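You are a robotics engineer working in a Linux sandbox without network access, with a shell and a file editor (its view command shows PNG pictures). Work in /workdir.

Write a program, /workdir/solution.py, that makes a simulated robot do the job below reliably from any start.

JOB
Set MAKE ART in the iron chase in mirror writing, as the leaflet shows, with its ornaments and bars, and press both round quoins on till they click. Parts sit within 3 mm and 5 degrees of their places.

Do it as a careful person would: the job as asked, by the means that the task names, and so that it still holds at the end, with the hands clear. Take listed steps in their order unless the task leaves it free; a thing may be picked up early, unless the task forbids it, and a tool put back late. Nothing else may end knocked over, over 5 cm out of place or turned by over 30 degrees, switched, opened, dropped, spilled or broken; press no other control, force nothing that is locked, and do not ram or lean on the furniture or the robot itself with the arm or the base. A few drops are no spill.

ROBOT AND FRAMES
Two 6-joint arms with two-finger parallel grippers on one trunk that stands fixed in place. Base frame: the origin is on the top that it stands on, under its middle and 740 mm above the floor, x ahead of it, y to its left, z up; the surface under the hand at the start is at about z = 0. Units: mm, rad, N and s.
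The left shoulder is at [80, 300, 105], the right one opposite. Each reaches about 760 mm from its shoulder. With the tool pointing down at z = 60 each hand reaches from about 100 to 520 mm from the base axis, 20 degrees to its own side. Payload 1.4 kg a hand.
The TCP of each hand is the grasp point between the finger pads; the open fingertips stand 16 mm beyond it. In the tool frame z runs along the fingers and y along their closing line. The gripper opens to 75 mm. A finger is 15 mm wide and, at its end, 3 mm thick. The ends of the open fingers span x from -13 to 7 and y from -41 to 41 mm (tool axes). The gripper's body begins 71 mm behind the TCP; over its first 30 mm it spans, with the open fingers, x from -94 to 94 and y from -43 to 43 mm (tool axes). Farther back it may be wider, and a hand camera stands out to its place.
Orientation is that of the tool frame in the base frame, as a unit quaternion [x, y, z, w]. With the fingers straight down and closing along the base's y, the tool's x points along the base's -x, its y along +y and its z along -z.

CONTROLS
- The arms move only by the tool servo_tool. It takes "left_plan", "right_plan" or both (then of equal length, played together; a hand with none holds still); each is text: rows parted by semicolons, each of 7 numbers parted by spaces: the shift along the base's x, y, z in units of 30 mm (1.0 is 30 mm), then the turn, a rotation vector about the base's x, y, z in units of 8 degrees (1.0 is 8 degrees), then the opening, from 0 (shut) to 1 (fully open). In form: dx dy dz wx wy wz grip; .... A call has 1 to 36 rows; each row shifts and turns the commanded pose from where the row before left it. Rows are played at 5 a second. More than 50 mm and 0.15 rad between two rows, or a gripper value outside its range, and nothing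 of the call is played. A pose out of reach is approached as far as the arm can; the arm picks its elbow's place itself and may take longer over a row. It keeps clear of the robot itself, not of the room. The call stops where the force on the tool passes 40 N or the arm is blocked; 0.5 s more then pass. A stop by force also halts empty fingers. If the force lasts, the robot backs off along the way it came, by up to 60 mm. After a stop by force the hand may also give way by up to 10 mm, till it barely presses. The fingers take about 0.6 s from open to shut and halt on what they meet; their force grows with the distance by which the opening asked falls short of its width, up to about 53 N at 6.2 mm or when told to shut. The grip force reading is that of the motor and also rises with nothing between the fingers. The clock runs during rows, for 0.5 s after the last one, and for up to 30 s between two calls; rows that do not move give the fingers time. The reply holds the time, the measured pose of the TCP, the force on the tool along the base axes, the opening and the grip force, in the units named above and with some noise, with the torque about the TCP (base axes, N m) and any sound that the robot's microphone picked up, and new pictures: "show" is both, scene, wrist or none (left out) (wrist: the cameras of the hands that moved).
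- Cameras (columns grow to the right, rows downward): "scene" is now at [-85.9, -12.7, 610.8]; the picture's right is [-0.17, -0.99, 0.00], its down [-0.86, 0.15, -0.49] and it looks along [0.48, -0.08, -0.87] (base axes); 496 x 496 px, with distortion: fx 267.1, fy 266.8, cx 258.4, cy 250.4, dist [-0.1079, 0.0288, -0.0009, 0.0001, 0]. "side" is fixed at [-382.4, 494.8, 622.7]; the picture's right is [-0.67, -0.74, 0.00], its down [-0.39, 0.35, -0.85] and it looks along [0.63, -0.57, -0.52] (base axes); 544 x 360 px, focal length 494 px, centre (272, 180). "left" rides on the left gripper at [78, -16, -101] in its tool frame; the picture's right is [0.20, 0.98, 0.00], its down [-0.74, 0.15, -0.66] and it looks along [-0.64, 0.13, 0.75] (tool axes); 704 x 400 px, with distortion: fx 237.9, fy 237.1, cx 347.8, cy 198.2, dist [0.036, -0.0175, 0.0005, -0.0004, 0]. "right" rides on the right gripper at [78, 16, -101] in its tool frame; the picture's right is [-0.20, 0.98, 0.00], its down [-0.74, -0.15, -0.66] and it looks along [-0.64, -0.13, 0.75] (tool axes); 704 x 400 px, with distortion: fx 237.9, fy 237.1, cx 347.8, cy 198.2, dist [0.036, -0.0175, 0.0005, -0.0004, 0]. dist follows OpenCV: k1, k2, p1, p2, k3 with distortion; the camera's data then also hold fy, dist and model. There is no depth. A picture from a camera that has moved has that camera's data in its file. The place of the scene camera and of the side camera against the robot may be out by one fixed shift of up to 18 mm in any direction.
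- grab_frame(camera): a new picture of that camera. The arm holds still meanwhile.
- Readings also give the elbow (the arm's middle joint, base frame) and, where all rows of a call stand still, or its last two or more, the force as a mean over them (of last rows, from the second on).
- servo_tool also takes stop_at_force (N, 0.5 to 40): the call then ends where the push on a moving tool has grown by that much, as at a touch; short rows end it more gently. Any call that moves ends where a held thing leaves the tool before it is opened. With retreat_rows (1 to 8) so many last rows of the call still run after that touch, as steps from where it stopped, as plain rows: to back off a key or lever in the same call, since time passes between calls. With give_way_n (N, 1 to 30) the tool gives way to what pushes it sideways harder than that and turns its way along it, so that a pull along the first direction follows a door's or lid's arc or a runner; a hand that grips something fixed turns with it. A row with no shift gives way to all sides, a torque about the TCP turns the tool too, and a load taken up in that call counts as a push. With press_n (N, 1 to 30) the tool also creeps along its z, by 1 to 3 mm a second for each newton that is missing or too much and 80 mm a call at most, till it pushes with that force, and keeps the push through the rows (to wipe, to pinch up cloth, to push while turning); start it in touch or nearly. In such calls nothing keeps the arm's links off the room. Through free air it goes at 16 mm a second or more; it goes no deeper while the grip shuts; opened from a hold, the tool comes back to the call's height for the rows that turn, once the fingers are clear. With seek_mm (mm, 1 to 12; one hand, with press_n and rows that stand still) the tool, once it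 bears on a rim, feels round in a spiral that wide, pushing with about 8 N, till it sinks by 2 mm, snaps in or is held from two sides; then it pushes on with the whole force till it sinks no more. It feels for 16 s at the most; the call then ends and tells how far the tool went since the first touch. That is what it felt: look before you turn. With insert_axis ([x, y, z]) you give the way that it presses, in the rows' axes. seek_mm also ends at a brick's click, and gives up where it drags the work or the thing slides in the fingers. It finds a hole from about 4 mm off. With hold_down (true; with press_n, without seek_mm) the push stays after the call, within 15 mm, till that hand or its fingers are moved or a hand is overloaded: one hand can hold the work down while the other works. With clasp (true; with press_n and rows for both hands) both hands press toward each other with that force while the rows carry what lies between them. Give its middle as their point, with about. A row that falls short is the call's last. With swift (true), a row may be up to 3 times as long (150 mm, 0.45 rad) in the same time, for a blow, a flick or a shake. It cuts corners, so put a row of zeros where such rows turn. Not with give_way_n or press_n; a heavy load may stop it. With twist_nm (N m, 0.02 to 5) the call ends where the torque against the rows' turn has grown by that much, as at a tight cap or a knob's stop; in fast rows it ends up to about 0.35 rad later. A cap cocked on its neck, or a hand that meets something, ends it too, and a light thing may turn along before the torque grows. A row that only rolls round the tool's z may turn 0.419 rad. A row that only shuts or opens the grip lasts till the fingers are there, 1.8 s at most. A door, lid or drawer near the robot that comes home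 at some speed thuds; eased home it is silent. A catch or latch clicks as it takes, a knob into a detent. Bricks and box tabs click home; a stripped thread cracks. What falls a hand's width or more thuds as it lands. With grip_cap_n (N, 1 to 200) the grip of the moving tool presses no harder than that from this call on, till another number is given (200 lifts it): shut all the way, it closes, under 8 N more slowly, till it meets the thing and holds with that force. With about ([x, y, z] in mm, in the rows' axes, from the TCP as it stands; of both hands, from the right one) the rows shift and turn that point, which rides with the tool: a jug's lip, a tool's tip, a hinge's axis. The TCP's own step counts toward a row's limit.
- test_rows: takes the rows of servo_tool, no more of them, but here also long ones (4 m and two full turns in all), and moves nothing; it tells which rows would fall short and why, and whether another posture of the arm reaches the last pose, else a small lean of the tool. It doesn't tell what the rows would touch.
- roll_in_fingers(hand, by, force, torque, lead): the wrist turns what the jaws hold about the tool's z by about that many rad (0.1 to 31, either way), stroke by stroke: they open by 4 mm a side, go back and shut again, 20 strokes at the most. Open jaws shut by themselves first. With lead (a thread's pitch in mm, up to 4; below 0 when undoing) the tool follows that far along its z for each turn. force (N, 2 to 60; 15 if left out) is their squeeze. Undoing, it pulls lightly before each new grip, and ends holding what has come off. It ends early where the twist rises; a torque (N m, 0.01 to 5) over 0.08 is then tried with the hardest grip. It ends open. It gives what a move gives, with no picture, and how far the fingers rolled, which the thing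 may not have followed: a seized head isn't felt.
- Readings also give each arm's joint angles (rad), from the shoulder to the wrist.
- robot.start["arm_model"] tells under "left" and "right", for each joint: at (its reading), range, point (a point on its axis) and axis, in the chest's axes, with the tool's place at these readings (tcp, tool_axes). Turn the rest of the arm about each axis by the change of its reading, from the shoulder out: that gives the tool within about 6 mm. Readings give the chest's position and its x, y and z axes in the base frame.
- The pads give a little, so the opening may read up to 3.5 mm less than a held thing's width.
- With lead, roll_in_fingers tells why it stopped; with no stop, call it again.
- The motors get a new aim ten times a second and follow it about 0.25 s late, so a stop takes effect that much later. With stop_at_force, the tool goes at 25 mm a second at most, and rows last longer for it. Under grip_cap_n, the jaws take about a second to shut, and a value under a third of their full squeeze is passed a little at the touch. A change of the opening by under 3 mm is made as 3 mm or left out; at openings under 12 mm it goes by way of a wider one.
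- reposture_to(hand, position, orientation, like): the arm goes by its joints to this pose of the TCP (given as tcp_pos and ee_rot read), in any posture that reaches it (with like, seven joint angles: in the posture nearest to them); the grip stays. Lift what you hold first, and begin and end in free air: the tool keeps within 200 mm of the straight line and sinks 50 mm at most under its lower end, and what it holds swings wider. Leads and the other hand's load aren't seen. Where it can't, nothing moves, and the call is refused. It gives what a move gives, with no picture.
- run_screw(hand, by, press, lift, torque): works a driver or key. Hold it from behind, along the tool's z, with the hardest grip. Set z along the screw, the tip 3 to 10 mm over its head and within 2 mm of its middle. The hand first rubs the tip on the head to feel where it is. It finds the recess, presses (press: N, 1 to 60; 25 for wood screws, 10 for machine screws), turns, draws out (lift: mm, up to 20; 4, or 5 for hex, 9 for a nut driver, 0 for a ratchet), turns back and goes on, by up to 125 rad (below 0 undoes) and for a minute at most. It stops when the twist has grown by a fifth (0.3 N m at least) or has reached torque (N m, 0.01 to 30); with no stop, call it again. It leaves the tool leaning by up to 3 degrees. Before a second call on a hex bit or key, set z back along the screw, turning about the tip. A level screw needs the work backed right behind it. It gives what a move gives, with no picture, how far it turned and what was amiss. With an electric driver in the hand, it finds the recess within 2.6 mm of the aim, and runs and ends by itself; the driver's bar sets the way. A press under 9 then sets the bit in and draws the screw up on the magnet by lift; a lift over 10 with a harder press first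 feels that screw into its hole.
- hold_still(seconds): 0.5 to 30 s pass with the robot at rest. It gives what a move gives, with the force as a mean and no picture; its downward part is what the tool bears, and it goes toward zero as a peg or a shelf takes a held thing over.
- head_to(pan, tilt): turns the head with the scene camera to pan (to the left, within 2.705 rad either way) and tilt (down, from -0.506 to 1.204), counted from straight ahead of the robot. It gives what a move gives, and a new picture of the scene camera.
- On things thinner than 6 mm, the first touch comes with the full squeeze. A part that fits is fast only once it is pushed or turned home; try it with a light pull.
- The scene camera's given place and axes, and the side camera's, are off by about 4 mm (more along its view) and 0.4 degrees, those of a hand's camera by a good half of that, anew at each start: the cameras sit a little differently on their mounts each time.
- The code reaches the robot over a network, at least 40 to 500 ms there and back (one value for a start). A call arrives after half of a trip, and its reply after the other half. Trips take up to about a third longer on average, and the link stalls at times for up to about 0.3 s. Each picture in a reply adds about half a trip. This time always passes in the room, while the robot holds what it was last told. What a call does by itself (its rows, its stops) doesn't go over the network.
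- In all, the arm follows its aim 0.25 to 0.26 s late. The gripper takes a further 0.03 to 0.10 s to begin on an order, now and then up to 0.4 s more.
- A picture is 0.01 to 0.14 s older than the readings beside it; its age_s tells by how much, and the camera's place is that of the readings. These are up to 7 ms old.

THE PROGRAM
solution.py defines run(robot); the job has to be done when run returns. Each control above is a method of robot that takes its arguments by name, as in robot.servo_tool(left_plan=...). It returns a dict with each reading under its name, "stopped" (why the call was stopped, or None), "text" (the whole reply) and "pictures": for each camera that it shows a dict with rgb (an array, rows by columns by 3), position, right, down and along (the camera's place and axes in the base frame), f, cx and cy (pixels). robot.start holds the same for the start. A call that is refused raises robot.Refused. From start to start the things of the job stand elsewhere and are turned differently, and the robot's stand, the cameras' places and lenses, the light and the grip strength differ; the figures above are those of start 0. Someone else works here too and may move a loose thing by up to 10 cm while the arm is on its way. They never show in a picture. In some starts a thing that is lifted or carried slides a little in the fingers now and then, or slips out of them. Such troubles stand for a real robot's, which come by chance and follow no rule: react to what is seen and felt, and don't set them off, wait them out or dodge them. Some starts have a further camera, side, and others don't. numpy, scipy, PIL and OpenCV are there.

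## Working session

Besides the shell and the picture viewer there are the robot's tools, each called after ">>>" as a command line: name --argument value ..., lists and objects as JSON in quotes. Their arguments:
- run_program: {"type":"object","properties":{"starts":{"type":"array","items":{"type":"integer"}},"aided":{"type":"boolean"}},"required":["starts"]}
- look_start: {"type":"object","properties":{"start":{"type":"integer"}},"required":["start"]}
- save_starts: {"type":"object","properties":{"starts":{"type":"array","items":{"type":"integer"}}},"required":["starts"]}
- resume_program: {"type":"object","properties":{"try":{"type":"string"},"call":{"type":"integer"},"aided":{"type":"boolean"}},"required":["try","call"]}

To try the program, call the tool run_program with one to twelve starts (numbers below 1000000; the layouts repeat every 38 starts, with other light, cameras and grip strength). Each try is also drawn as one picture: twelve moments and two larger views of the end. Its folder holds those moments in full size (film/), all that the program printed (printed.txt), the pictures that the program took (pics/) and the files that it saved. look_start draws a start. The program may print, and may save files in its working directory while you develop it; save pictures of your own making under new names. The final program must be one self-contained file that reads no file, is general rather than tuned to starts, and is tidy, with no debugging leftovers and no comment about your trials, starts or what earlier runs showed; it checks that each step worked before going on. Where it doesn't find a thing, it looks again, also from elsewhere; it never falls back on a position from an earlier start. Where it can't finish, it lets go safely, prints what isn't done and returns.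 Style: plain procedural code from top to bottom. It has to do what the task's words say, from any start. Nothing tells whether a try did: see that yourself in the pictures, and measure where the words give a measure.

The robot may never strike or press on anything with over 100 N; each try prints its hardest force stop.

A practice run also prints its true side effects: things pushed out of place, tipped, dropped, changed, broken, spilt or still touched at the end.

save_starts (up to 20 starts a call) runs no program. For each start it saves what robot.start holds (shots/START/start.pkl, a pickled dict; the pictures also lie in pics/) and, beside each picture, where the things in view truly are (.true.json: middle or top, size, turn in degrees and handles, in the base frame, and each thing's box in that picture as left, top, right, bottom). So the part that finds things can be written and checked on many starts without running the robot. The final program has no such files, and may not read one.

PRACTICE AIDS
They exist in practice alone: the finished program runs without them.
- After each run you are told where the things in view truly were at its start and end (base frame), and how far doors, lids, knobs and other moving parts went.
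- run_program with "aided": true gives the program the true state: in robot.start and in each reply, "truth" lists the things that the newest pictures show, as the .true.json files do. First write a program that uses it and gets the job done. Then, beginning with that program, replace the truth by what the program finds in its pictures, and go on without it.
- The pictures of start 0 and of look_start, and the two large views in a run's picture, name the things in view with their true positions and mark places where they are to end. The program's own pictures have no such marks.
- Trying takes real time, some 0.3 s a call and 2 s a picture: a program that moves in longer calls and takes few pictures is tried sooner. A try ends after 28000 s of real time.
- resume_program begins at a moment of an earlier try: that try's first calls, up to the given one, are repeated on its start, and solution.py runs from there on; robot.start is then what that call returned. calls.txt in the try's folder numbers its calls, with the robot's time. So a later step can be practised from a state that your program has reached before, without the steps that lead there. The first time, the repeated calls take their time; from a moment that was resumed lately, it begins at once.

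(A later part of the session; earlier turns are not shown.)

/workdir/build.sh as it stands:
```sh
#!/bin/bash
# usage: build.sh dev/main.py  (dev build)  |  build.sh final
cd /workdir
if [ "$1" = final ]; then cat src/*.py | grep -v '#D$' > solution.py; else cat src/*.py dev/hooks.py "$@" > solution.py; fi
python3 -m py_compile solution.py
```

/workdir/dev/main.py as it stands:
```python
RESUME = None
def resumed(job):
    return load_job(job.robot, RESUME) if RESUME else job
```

View /workdir/runs/035_start51/film.png

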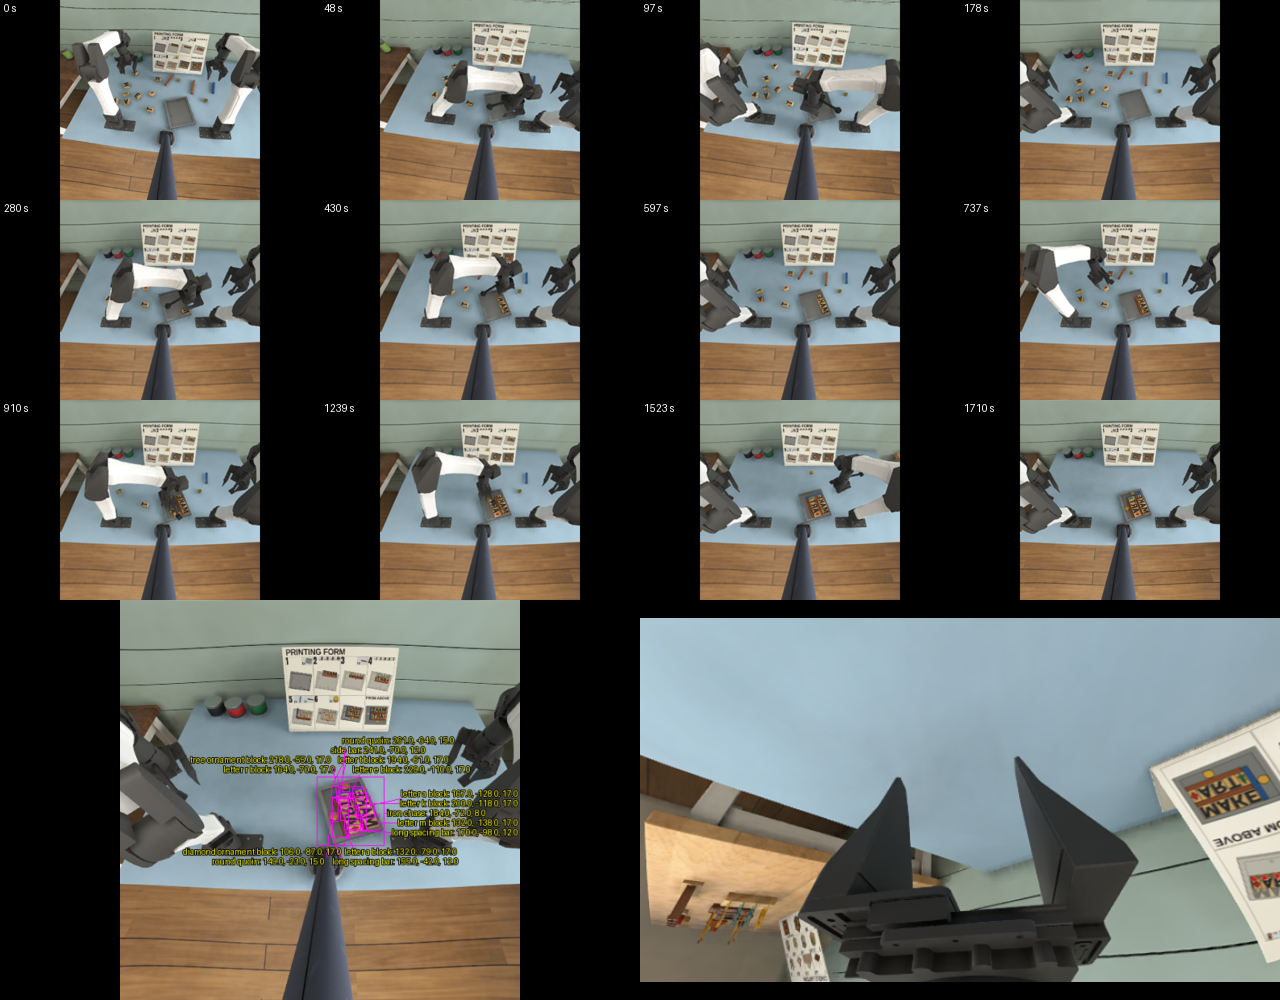

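```bash
cd /workdir && cp -r src /tmp/src_035 && ./build.sh final && wc -l solution.py && sed -n 1,560p solution.py
```

```text
1960 solution.py
"""Sets the printing form MAKE ART in the iron chase and locks it with the two quoins.

Units are mm, rad and N. Poses are 4 x 4 matrices. The frame of the chase and of each part has its
origin in the middle of its underside, x along the lines of type and y up the letters.
"""
import re
from types import SimpleNamespace as Record

import cv2
import numpy as np
from scipy.ndimage import gaussian_filter1d, maximum_filter1d
from scipy.spatial.transform import Rotation

# ---------------------------------------------------------------- the form, as the leaflet shows it

OUTER, INNER, WALL_TOP, FLOOR = (102.5, 83.8), (88.5, 69.8), 13., 5.
PINS, PIN_TOP = ((-75.5, 14.2), (20.5, -56.8)), 15.
BLOCK_TOP, GLYPH_TOP, QUOIN_FOOT = 21., 23.2, 11.1
SIZE = {'M': (40, 42, BLOCK_TOP), 'A': (34, 42, BLOCK_TOP), 'K': (33, 42, BLOCK_TOP), 'E': (28, 42, BLOCK_TOP),
        'R': (32, 42, BLOCK_TOP), 'T': (30, 42, BLOCK_TOP), 'diamond': (20, 42, BLOCK_TOP),
        'tree': (20, 42, BLOCK_TOP), 'long bar': (136, 14, 14), 'side bar': (110, 14, 14), 'quoin': (26, 26, 19)}
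HALF_TURN_ALIKE = ('diamond', 'long bar', 'side bar')
LENGTHWISE = {'long bar': 0, 'side bar': 1}   # the chase's axis along which a bar lies
GLYPHS = {
    'M': [[(-18, 18.6), (-18, -18.4), (-11.1, -18.4), (-10.7, 6.7), (-3.4, -12.8), (3.4, -12.8), (10.7, 6.7),
           (11.1, -18.4), (18, -18.4), (18, 18.6), (7.3, 18.6), (0, -2.5), (-7.3, 18.6)]],
    'A': [[(-3.8, 18.5), (-14.9, -18.3), (-7.3, -18.3), (-5.1, -11), (5.1, -11), (7.3, -18.3), (14.9, -18.3),
           (3.8, 18.5)], [(0, 5.4), (3, -4.4), (-3, -4.4)]],
    'K': [[(14.3, 18.4), (7.3, 18.4), (7.2, .8), (-5.4, 18.4), (-13.6, 18.4), (-3.5, 3.7), (-14.2, -18.3),
           (-6, -18.3), (1.8, -2.9), (7.3, -4.2), (7.3, -18.3), (14.3, -18.3)]],
    'E': [[(11.9, 18.3), (-11.9, 18.3), (-11.9, 11.5), (4.9, 11.5), (4.9, 3.2), (-8.2, 3.2), (-8.2, -3.2),
           (4.9, -3.2), (4.9, -11.5), (-11.9, -11.5), (-11.9, -18.3), (11.9, -18.3)]],
    'R': [[(13.8, 18.5), (-1.7, 18.5), (-7.9, 16.9), (-12, 12.8), (-13.7, 7.6), (-12.1, 1.9), (-6.3, -3.3),
           (-14, -18.5), (-5.8, -18.5), (1.7, -3.7), (6.7, -3.8), (6.7, -18.5), (13.8, -18.5)],
          [(-6.2, 10), (-2.2, 12), (6.7, 11.9), (6.7, 2.8), (-3.3, 2.9), (-6.3, 5.8)]],
    'T': [[(-12.9, 18.4), (-12.9, 11.2), (-3.6, 11.2), (-3.6, -18.5), (3.6, -18.5), (3.6, 11.2), (12.9, 11.2),
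           (12.9, 18.4)]],
    'diamond': [[(0, 15), (-8, 0), (0, -15), (8, 0)]],
    'tree': [[(0, 18.8), (-5.6, 2), (-2.6, 1.4), (-7.8, -11.4), (-2, -11.7), (-1.9, -19), (1.9, -19), (2, -11.7),
              (7.8, -11.4), (2.6, 1.4), (5.6, 2)]]}
# Kind, x, y and turn of each place in the chase, in the leaflet's order.
PLACES = (('M', 68.5, 48.8, 0), ('A', 31.5, 48.8, 0), ('K', -2, 48.8, 0), ('E', -32.5, 48.8, 0),
          ('long bar', 20.5, 20.8, 0),
          ('diamond', 78.5, -7.2, 0), ('A', 51.5, -7.2, 0), ('R', 18.5, -7.2, 0), ('T', -12.5, -7.2, 0),
          ('tree', -37.5, -7.2, 0),
          ('long bar', 20.5, -35.2, 0), ('side bar', -54.5, 14.8, np.pi / 2),
          ('quoin', *PINS[0], 0), ('quoin', *PINS[1], 0))

# ---------------------------------------------------------------- the robot

HANDS = ('left', 'right')
BASE = {'left': np.array([60., 300., 105.]), 'right': np.array([60., -300., 105.])}
JOINT_AT = np.array([[0, 0, 0], [20, 0, 0], [20, 0, 264], [265, 0, 324], [265, 0, 250], [265, 0, 250]], float)
JOINT_AXIS = np.array([[0, 0, 1], [0, 1, 0], [0, 1, 0], [0, 1, 0], [1, 0, 0], [0, 0, 1]], float)
JOINT_LOW = np.array([-2.55, -1.50, -1.17, -3.05, -1.48, -2.05])
JOINT_HIGH = np.array([2.55, 2.0, 1.45, -0.04, 1.48, 2.05])
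# How far a joint's command has to lead it, backward and forward, and how much more for each mm of reach.
FRICTION = np.array([[-.0045, -.002, -.009, -.008, -.006, -.0065], [.0045, .006, .008, .005, .006, .0065]])
PER_REACH = np.array([[0, -3.6e-5, 0, 0, 0, 0], [0, 1.1e-5, 1.4e-5, 0, 0, 0]])
BACKLASH = np.array([.003, .0015, 0, 0, 0, 0])         # how far a link trails its motor
STIFFNESS = np.array([80, 80, 80, 10, 10, 10]) * 1e3   # N mm for each rad that a joint is held off its command
SHOULDER, WRIST = [1], [3, 4, 5]
TIP = np.array([0., 0., 18.])
DOWN = np.diag([-1., 1., -1.])
# Outline of a finger as its camera sees it: tool x, distance from its gripping face, tool z.
FINGER = np.array([[-47.2, 2.1, -33], [-10.7, -.1, 8], [-1.8, .2, 16], [5.2, 1.4, 16], [6.3, 2.5, 16],
                   [6.5, 7.5, -12.5], [6.7, 21.4, -46]])
MOUNT = {'left': ((-.599, -.4884, 1.3038), (78, -16, -101)), 'right': ((-.5152, -.6325, 1.6896), (78, 16, -101))}


class GiveUp(Exception):
    """The job can't be carried on."""


class Setback(Exception):
    """A step didn't work; it can be tried anew after a fresh look."""


# ---------------------------------------------------------------- geometry

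def rot(vector):
    return cv2.Rodrigues(np.asarray(vector, float))[0]


def turn_of(R):
    return Rotation.from_matrix(R).as_rotvec()


def frame(R=np.eye(3), p=(0, 0, 0)):
    T = np.eye(4)
    T[:3, :3], T[:3, 3] = R, p
    return T


def shift(x, y, z):
    return frame(p=(x, y, z))


def flat(x, y, yaw, z=0.):
    return frame(rot([0, 0, yaw]), (x, y, z))


def inv(T):
    return frame(T[:3, :3].T, -T[:3, :3].T @ T[:3, 3])


def apply(T, points):
    return np.asarray(points, float) @ T[:3, :3].T + T[:3, 3]


def nudged(T, twist):
    return T @ frame(rot(twist[3:]), twist[:3])


def twist_between(A, B):
    D = inv(A) @ B
    return np.r_[D[:3, 3], turn_of(D[:3, :3])]


def yaw_of(T):
    return np.arctan2(T[1, 0] - T[0, 1], T[0, 0] + T[1, 1])


def levelled(T, z=0.):
    return flat(T[0, 3], T[1, 3], yaw_of(T), z)


def wrap(angle, period=2 * np.pi):
    return (angle + period / 2) % period - period / 2


def tool(p, yaw, lean=0., side=0.):
    """A tool pose with the fingers down; lean swings them away from the camera, side along their closing line."""
    return frame(rot([0, 0, yaw]) @ rot([0, -lean, 0]) @ rot([side, 0, 0]) @ DOWN, p)


def chain(hand, q):
    """The tool pose at joint angles q, with a point on each joint's axis and that axis."""
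    G, points, axes = frame(p=BASE[hand]), [], []
    for at, axis, angle in zip(JOINT_AT, JOINT_AXIS, q):
        points.append(apply(G, at))
        axes.append(G[:3, :3] @ axis)
        R = rot(axis * angle)
        G = G @ frame(R, at - R @ at)
    return G @ frame(DOWN, (221, 0, 83.7)), np.array(points), np.array(axes)


def fk(hand, q):
    return chain(hand, q)[0]


def ik(hand, T):
    """Joint angles for one tool pose or a stack of them."""
    wrist = T[..., :3, :3] @ np.array([-44, 0, -166.3]) + T[..., :3, 3] - BASE[hand]
    yaw = np.arctan2(wrist[..., 1], wrist[..., 0])
    R, c, s = T[..., :3, :3] @ DOWN, np.cos(yaw)[..., None], np.sin(yaw)[..., None]
    ahead, across = c * R[..., 0, :] + s * R[..., 1, :], c * R[..., 1, :] - s * R[..., 0, :]
    side = -np.arcsin(np.clip(across[..., 2], -1, 1))
    pitch = np.arctan2(ahead[..., 2], R[..., 2, 2])
    roll = np.arctan2(across[..., 0], across[..., 1])
    r = np.hypot(wrist[..., 0], wrist[..., 1]) - 20 + 74 * np.sin(pitch)
    z = wrist[..., 2] + 74 * np.cos(pitch)
    upper, fore = 264., np.hypot(245, 60)
    bend = np.arccos(np.clip((r * r + z * z - upper ** 2 - fore ** 2) / (2 * upper * fore), -1, 1))
    shoulder = np.arctan2(r, z) - np.arctan2(fore * np.sin(bend), upper + fore * np.cos(bend))
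    elbow = bend - np.arctan2(245, 60)
    return np.stack([yaw, shoulder, elbow, pitch - shoulder - elbow, side, roll], -1)


def joint_room(q):
    return np.minimum(q - JOINT_LOW, JOINT_HIGH - q).min(-1)


def box(pose, low, high):
    return inv(pose), np.array(low, float), np.array(high, float)


def part_box(kind, pose):
    x, y, z = SIZE[kind]
    return box(pose, (-x / 2, -y / 2, 0), (x / 2, y / 2, z))


def chase_boxes(pose):
    (ox, oy), (ix, iy) = OUTER, INNER
    return [box(pose, (-ox, iy, 0), (ox, oy, WALL_TOP)), box(pose, (-ox, -oy, 0), (ox, -iy, WALL_TOP)),
            box(pose, (ix, -oy, 0), (ox, oy, WALL_TOP)), box(pose, (-ox, -oy, 0), (-ix, oy, WALL_TOP)),
            box(pose, (-ox, -oy, 0), (ox, oy, FLOOR))]


def hidden(eye, points, boxes):
    """Which points have one of the boxes between them and the eye."""
    out = np.zeros(len(points), bool)
    for into, low, high in boxes:
        start = apply(into, eye)
        way = apply(into, points) - start
        way[np.abs(way) < 1e-9] = 1e-9
        a, b = (low + .15 - start) / way, (high - .15 - start) / way
        enter, leave = np.minimum(a, b).max(1), np.maximum(a, b).min(1)
        out |= (enter < leave) & (enter < .999) & (leave > 0)
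    return out


# ---------------------------------------------------------------- fitting a thing's edges to a picture

def view_of(picture):
    U, _, Vt = np.linalg.svd(np.array([picture['right'], picture['down'], picture['along']]).T)
    K = np.array([[picture['f'], 0, picture['cx']], [0, picture.get('fy', picture['f']), picture['cy']], [0, 0, 1]])
    rgb = picture['rgb'].astype(np.float32)
    return Record(pose=frame(U @ Vt, picture['position']), K=K, rgb=rgb, free=np.ones(rgb.shape[:2], np.uint8),
                  dist=np.array(picture.get('dist', np.zeros(5)), float))


def pixels(view, points):
    """Pixel places of points given in the camera's frame."""
    depth = np.maximum(points[..., 2], 1e-3)
    x, y = points[..., 0] / depth, points[..., 1] / depth
    k1, k2, p1, p2, k3 = view.dist
    r = np.minimum(x * x + y * y, 3.6)
    u, v = x * k + 2 * p1 * x * y + p2 * (r + 2 * x * x), y * k + 2 * p2 * x * y + p1 * (r + 2 * y * y)
    return np.clip(np.stack([view.K[0, 0] * u + view.K[0, 2], view.K[1, 1] * v + view.K[1, 2]], -1), -9999, 9999)


def sample(image, uv, how=cv2.INTER_LINEAR):
    uv = uv.astype(np.float32)
    return cv2.remap(image, uv[..., 0], uv[..., 1], how, borderValue=0)


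def line(a, b, step, trim=1.5):
    """Rows of point and direction along an edge."""
    a, b = np.array(a, float), np.array(b, float)
    length = np.linalg.norm(b - a)
    count = max(1, int(round((length - 2 * trim) / step)))
    places = trim + (length - 2 * trim) * (np.arange(count) + .5) / count
    return np.c_[a + places[:, None] * (b - a) / length, np.tile((b - a) / length, (count, 1))]


def corners(x, y, z):
    return [(x, y, z), (-x, y, z), (-x, -y, z), (x, -y, z)]


def outline(points, step):
    return np.vstack([line(a, b, step) for a, b in zip(points, points[1:] + points[:1])
                      if np.linalg.norm(np.subtract(a, b)) > 3.5])


def circle(x, y, z, radius, count):
    a = np.arange(count) * 2 * np.pi / count
    return np.c_[x + radius * np.cos(a), y + radius * np.sin(a), 0 * a + z, -np.sin(a), np.cos(a), 0 * a]


def glyph_mask(kind):
    """The glyph on a grid of 0.2 mm that spans 60 mm."""
    return cv2.fillPoly(np.zeros((301, 301), np.uint8),
                        [np.rint((np.array(p) + 30) * 5).astype(np.int32) for p in GLYPHS[kind]], 1)


SOFT_GLYPHS = {kind: cv2.GaussianBlur(glyph_mask(kind).astype(np.float32), (0, 0), 5) for kind in GLYPHS}


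def edges_of(kind, eye):
    """The edges of a thing that an eye sees, both in the thing's frame."""
    if kind == 'chase':
        edges = np.vstack([outline(corners(*OUTER, WALL_TOP), 3), outline(corners(*OUTER, 0), 12),
                           outline(corners(*INNER, WALL_TOP), 3)])
        return edges[~hidden(eye, edges[:, :3], chase_boxes(np.eye(4)))]
    x, y, z = np.array(SIZE[kind]) * (.5, .5, 1)
    if kind == 'quoin':
        toward, spread = np.arctan2(eye[1], eye[0]), np.arccos(min(1., x / np.hypot(*eye[:2])))
        top, foot = circle(0, 0, z, x - .3, 48), circle(0, 0, 0, QUOIN_FOOT, 32)
        flanks = [line((x * np.cos(a), x * np.sin(a), 8), (x * np.cos(a), x * np.sin(a), z), 1.5)
                  for a in (toward - spread, toward + spread)]
        return np.vstack([top, foot[foot[:, :2] @ eye[:2] > QUOIN_FOOT * (x + .35 * eye[2])]] + flanks)
    step, x, y, z = (2, x, y, z) if kind in GLYPHS else (2.5, x - .25, y - .25, z - .25)
    top, foot = corners(x, y, z), corners(x, y, 0)
    edges = np.vstack([outline(top, step), outline(foot, step)] + [line(a, b, step) for a, b in zip(top, foot)])
    edges = edges[~hidden(eye, edges[:, :3], [box(np.eye(4), (-x, -y, 0), (x, y, z))])]
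    if kind not in GLYPHS:
        return edges
    glyph = np.vstack([outline([(*p, GLYPH_TOP) for p in shape], step) for shape in GLYPHS[kind]])
    glyph[(eye[0] - glyph[:, 0]) * glyph[:, 4] > (eye[1] - glyph[:, 1]) * glyph[:, 3], 2] = z
    outward = np.r_[np.full(len(edges), -1.2), np.full(len(glyph), 1.2)][:, None]
    edges, mask = np.vstack([edges, glyph]), glyph_mask(kind)
    beside = edges[:, :2] + outward * np.c_[edges[:, 4], -edges[:, 3]]
    covered = np.zeros(len(edges), bool)
    for height in np.linspace(z, GLYPH_TOP, 3):
        on_ray = beside + (eye[:2] - beside) * np.maximum(height - edges[:, 2:3], 0) / (eye[2] - edges[:, 2:3])
        cell = np.clip(np.rint((on_ray + 30) * 5).astype(int), 0, 300)
        covered |= (mask[cell[:, 1], cell[:, 0]] > 0) & (edges[:, 2] > z - .1)
    return edges[~covered]


def finger_edges(opening):
    edges = []
    for side in (-1, 1):
        p = FINGER * (1, side, 1) + (0, side * opening / 2, 0)
        edges += [line(p[0], p[1], 1, 2), line(p[1], p[2], 1, .8), line(p[3], p[4], 1, .8),
                  line(p[4], p[5], 1.5, 2), line(p[5], p[6], 1.5, 2)]
    return np.vstack(edges)


def mask_gripper(view, mount, opening):
    """Marks the gripper's own pixels as not free."""
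    hulls = [np.array([(x, y, z) for x, z in ((11, -58), (-60, -58), (11, -150), (-60, -150)) for y in (-45, 45)])]
    for side in (-1, 1):
        tip = np.vstack([FINGER[1:6], [(6.5, 0, -12.5), (-29, 0, -12.5), (-29, 5, -12.5)]])
        root = np.array([(6.5, 0, -12.5), (6.5, 7.5, -12.5), (-29, 0, -12.5), (8, 26, -52), (8, 26, -75),
                         (8, 0, -75), (-70, 0, -58), (-60, 26, -75)])
        hulls += [p * (1, side, 1) + (0, side * opening / 2, 0) for p in (tip, root)]
    for hull in hulls:
        uv = np.rint(pixels(view, apply(inv(mount), hull))).astype(np.int32)
        cv2.fillConvexPoly(view.free, cv2.convexHull(uv), 0)
    view.free = cv2.erode(view.free, np.ones((5, 5), np.uint8))


def probe_edges(view, pose, edges, reach):
    """For each edge point: how a twist of the pose moves it across its edge, and the contrast along that way."""
    points = edges[:, :3]
    uv = pixels(view, apply(pose, points))
    tangent = pixels(view, apply(pose, points + edges[:, 3:])) - uv
    tangent /= np.linalg.norm(tangent, axis=1, keepdims=True) + 1e-9
    normal = tangent[:, ::-1] * (1, -1)
    steps = np.diag([1e-2] * 3 + [1e-4] * 3)
    slopes = np.stack([((pixels(view, apply(nudged(pose, s), points)) - uv) * normal).sum(1) / s.sum()
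                       for s in steps], 1)
    across = np.arange(-reach - 3, reach + 3.01, .5)
    grid = uv[:, None] + across[None, :, None] * normal[:, None]
    colours = np.mean([sample(view.rgb, grid + s * tangent[:, None], cv2.INTER_CUBIC)
                       for s in (-1.5, -.5, .5, 1.5)], 0)
    inside = ((grid > 4) & (grid < np.array(view.free.shape[::-1]) - 5)).all(2)
    free = (sample(view.free, grid, cv2.INTER_NEAREST) > 0) & inside & (apply(pose, points)[:, 2:] > 20)
    change = 2 * np.linalg.norm(gaussian_filter1d(colours, 1.6, axis=1, order=1), axis=2)
    contrast = free * change / (np.linalg.norm(gaussian_filter1d(colours, 3, axis=1), axis=2) + 40)
    return slopes, across[6:-6], contrast[:, 6:-6], free[:, 6:-6]


def fit_edges(view, guess, doubt, visible):
    """Fits a pose in the camera's frame. doubt is the covariance of the guess; visible(pose) gives the edges."""
    scales = np.linalg.cholesky(doubt + 1e-12 * np.eye(6))
    u, random = np.zeros(6), np.random.default_rng(0)
    failed = Record(pose=guess, twist=np.zeros(6), doubt=doubt, share=0., count=0, expected=0)
    for spread in (1, .4, .15):
        pose = nudged(guess, scales @ u)
        edges = visible(pose)
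        if len(edges) < 8:
            return failed
        slopes, _, _, free = probe_edges(view, pose, edges, 4)
        if free.any(1).sum() < 8:
            return failed
        reach = 3 * spread * np.percentile(np.linalg.norm(slopes @ scales, axis=1)[free.any(1)], 80)
        if reach < 2:
            break
        reach = int(np.clip(reach, 4, 70))
        slopes, across, contrast, free = probe_edges(view, pose, edges, reach)
        used = free.any(1)
        A, contrast, free = slopes[used] @ scales, contrast[used], free[used]
        peaks = np.clip((contrast * (contrast >= maximum_filter1d(contrast, 5, axis=1)) - .008) / .04, 0, 1)
        mean, cov = np.zeros(6), np.eye(6) * spread ** 2
        for _ in range(9):
            tries = np.vstack([mean, random.multivariate_normal(mean, cov, 2000)])
            blur = max(2., .4 * np.sqrt(np.median(((A @ cov) * A).sum(1))))
            reward = np.where(free, np.minimum(gaussian_filter1d(peaks, blur, axis=1) * blur * 2.507, 1), .3)
            cell = np.clip(np.rint((tries @ A.T + reach) * 2).astype(int), 0, len(across) - 1)
            score = reward[np.arange(len(A)), cell].sum(1) - .5 * ((tries + u) ** 2).sum(1)
            best = tries[np.argsort(-score)[:50]]
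            mean, cov = best[:16].mean(0), 1.3 * np.cov(best.T) + 1e-8 * np.eye(6)
        u = u + mean
    for reach, noise in ((4, 1.5), (3, 1.), (2, .6), (2, .4)):
        pose = nudged(guess, scales @ u)
        edges = visible(pose)
        if len(edges) < 8:
            return failed
        slopes, across, contrast, free = probe_edges(view, pose, edges, reach)
        A, middle = slopes @ scales, contrast[:, 1:-1]
        is_peak = (middle > contrast[:, :-2]) & (middle >= contrast[:, 2:]) & free[:, :-2] & free[:, 2:]
        merit = is_peak * np.minimum(middle, .08) * np.exp(-(across[1:-1] / reach) ** 2)
        k, i = merit.argmax(1) + 1, np.arange(len(A))
        before, peak, after = contrast[i, k - 1], contrast[i, k], contrast[i, k + 1]
        found = across[k] + np.clip(.25 * (before - after) / np.minimum(before - 2 * peak + after, -1e-9), -1, 1)
        trust, step = np.clip((peak - .008) / .04, 0, 1) * (merit.max(1) > 0), np.zeros(6)
        for _ in range(5):
            weight = trust / (1 + ((found - A @ step) / noise) ** 2) ** 2
            information = (A.T * weight) @ A + np.eye(6)
            step = np.linalg.solve(information, (A.T * weight) @ found - u)
        u = u + step
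    count = int(((np.abs(found - A @ step) < 1) & (trust > .1)).sum())
    expected = free[:, len(across) // 2].sum()
    return Record(pose=nudged(guess, scales @ u), twist=scales @ u, count=count, expected=expected,
                  doubt=scales @ np.linalg.inv(information) @ scales.T, share=count / max(1, expected))


def overhang(view, kind, pose, covers):
    """How far along its length a bar lies from that pose, going by where the colour of its top ends."""
    half, top, eye = SIZE[kind][0] / 2, SIZE[kind][2], apply(inv(pose), view.pose[:3, 3])
    along, shifts = np.arange(-half - 35, half + 36), np.arange(-30, 31)
    points = np.c_[along, 0 * along, 0 * along + top]
    uv = pixels(view, apply(inv(view.pose) @ pose, points))[None]
    shown = (sample(view.free, uv, cv2.INTER_NEAREST)[0] > 0) & ~hidden(eye, points, covers)
    logs, middle = np.log(sample(view.rgb, uv)[0] + 10), shown & (np.abs(along) < .7 * half)
    if middle.sum() < 10:
        return 0
    own = np.median(logs[middle & (logs.sum(1) >= np.percentile(logs[middle].sum(1), 70))], 0)
    alike = np.linalg.norm(np.diff(logs - own), axis=1) < .2
    shown &= logs.max(1) > own.max() - .6
    enter = along - shifts[:, None]
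    leave = enter + (along - eye[0]) * top / (eye[2] - top)
    past = (np.minimum(enter, leave) > half) | (np.maximum(enter, leave) < -half)
    wrong = (shown & np.where(alike, past, np.abs(enter) < half)).sum(1) + .1 * np.abs(shifts)
    return shifts[wrong.argmin()] if wrong[shifts == 0] - wrong.min() > 2.5 else 0


def fit_thing(view, kind, guess, doubt, covers=(), held=False):
    """Fits a thing's pose in the base frame; covers are boxes in the frame of the guess that may hide it."""
    to_camera = inv(view.pose) @ guess

    def visible(pose):
        edges = edges_of(kind, inv(pose)[:3, 3])
        if kind == 'chase':
            return edges[~hidden(inv(pose)[:3, 3], edges[:, :3], covers)]
        return edges[~hidden(inv(to_camera)[:3, 3], apply(inv(to_camera) @ pose, edges[:, :3]), covers)]

    fit = fit_edges(view, to_camera, doubt, visible)
    if kind in LENGTHWISE and not held:
        moved = [(into @ inv(to_camera) @ fit.pose, low, high) for into, low, high in covers]
        along = overhang(view, kind, view.pose @ fit.pose, moved)
        if along:
            other = fit_edges(view, to_camera @ shift(fit.twist[0] + along, 0, 0), doubt, visible)
            fit = other if other.share > fit.share else fit
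    fit.pose = view.pose @ fit.pose
    return fit


def spread_of(*sigmas):
    return np.diag(np.square(sigmas))


# ---------------------------------------------------------------- room for the hand

def finger_points(opening):
    """Points all over both fingers, in the tool's frame."""
    points = []
    for height in (0, 2, 4, 7, 10, 13, 16, 19, 23, 28, 36, 46, 52, 59, 70):
        thick = np.interp(height, (0, 28.5, 62, 70), (3, 7.5, 21.4, 26))
        back = np.interp(height, (0, 8, 36, 46, 59, 70), (-2, -11, -37, -52, -80, -92))
        for x in np.linspace(back, 6.5, int(min((6.5 - back) / 4, 6)) + 2):
            points += [(x, side * (opening / 2 + depth), 16 - height) for side in (-1, 1) for depth in (0, thick)]
    return np.array(points)


def hand_balls(hand, opening):
    """The hand and wrist as rows of centre and radius, in the tool's frame."""
    fingers = finger_points(opening)
    body = [(x, y, -87, 20) for x in (-74, -52, -30, -8) for y in (-44, -22, 0, 22, 44)]
    body += [(-44, 0, z, 42) for z in (-130, -165, -200, -240)]
    body += [(*MOUNT[hand][1], 18), (50, MOUNT[hand][1][1], -110, 14), (20, MOUNT[hand][1][1], -115, 14)]
    return np.vstack([np.c_[fingers, np.zeros(len(fingers))], body])


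def part_balls(kind, pose):
    """Points on a part's lower and upper rim, as balls without radius."""
    x, y, z = np.array(SIZE[kind]) * (.5, .5, 1)
    rims = [circle(0, 0, h, x, 16) if kind == 'quoin' else outline(corners(x, y, h), 4) for h in (0, z)]
    points = np.vstack([rim[:, :3] for rim in rims] + ([] if kind == 'quoin' else [corners(x, y, 0)]))
    return np.c_[apply(pose, points), np.zeros(len(points))]


def distances(points, boxes):
    """How far each point is from the nearest box; inside one it is below zero."""
    least = np.full(points.shape[:-1], np.inf)
    for into, low, high in boxes:
        local = apply(into, points)
        beyond = np.maximum(low - local, local - high)
        least = np.minimum(least, np.linalg.norm(np.maximum(beyond, 0), axis=-1) + np.minimum(beyond.max(-1), 0))
    return least


def clearance(poses, balls, boxes):
    """The least distance between the boxes and the balls, carried to each of the poses."""
    return (distances(np.array([apply(T, balls[:, :3]) for T in poses]), boxes) - balls[:, 3]).min()


def lowest(pose, balls):
    return (apply(pose, balls[:, :3])[:, 2] - balls[:, 3]).min()


def robot_boxes():
    """The mast of the head and the feet of the arms."""
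    boxes = [box(flat(0, 0, yaw), (-52, -52, -50), (52, 22, 60)) for yaw in np.arange(8) * np.pi / 4]
    boxes.append(box(frame(rot([0, -.28, 0]), (0, 0, 40)), (-32, -32, 0), (32, 32, 600)))
    for hand in HANDS:
        foot = shift(*BASE[hand][:2], 0)
        boxes += [box(foot, (-52, -52, -50), (52, 52, 150)), box(foot, (-42, -105, -50), (42, 105, 22))]
    return boxes


def drawn_back(boxes, part):
    """The boxes, each made so much narrower that it is clear of a part which seems to reach into it."""
    rim = part_balls(part.kind, part.pose)[:, :3] * (1, 1, 0)
    backs = [max(0., 5 - distances(rim, [one]).min()) * np.array([1, 1, 0]) for one in boxes]
    return [(into, low + back, high - back) for (into, low, high), back in zip(boxes, backs)]


def pose_of(job, part):
    return part.pose if part.seat is None else job.chase @ part.seat


def obstacles(job, arm=None, near=None, without=None):
    """Boxes for all that the arm's hand must not meet; with near, parts far from that point are left out."""
    boxes = drawn_back(robot_boxes(), without) if without is not None and without.seat is None else robot_boxes()
    boxes += job.furniture + chase_boxes(job.chase)[:4]
    boxes += [box(flat(*BASE[other.hand][:2], other.rest), (-170, -65, 125), (265, 65, 480))
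              for other in job.arms.values() if arm is not None and other is not arm]
    boxes += [box(job.chase, (x - 3, y - 3, 0), (x + 3, y + 3, PIN_TOP)) for x, y in PINS]
    for part in job.parts:
        if part is without or part.held:
            continue
        pose = pose_of(job, part)
        if near is None or np.linalg.norm(pose[:2, 3] - near[:2]) < 220:
            into, low, high = part_box(part.kind, pose)
            boxes.append((into, low, high + (0, 0, 1.5 if part.kind in GLYPHS else 0)))
    return boxes


def foot_room(hand, poses):
    """About how much nearer to the foot of an arm the robot would let this hand come, at each of the poses."""
    balls = np.array([(-20, 22, -54, 108), (-20, -22, -54, 108), (*MOUNT[hand][1], 76), (-2, 0, 6, 75)])
    points = np.einsum('pij,nj->pni', poses[:, :3, :3], balls[:, :3]) + poses[:, None, :3, 3]
    points -= np.where(points[..., 1:2] > 0, BASE['left'], BASE['right'])
    points[..., 2] = np.maximum(points[..., 2] - 19, 0)
    return (np.linalg.norm(points, axis=2) - balls[:, 3]).min(1)


def reachable(job, arm, poses, margin=.04):
    poses = np.array(poses)
    return (joint_room(ik(arm.hand, poses) - job.belief[arm.slots]) > margin) & (foot_room(arm.hand, poses) > -20)


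def raised(pose, by):
    return shift(0, 0, by) @ pose


# ---------------------------------------------------------------- moving an arm

def read_joints(hand, reply):
    return ik(hand, frame(Rotation.from_quat(reply[hand + '_ee_rot']).as_matrix(), reply[hand + '_tcp_pos']))


def new_arm(hand, reply):
    """q is the joints' reading, aim their command, and play what the links lag behind the reading. troubles are
    postures in which a step went wrong, and levels are points of the table as this arm has measured them."""
    q, first = read_joints(hand, reply), 6 * HANDS.index(hand)
    return Record(hand=hand, slots=slice(first, first + 6), q=q, aim=q.copy(), play=np.zeros(6),
                  mount=frame(rot(MOUNT[hand][0]), MOUNT[hand][1]), opening=reply[hand + '_opening'],
                  asked=75., load=None, troubles=[], levels=[], parked=False, rest=.6 * np.sign(BASE[hand][1]))


def true_joints(job, arm):
    return arm.q + job.belief[arm.slots] + arm.play
```

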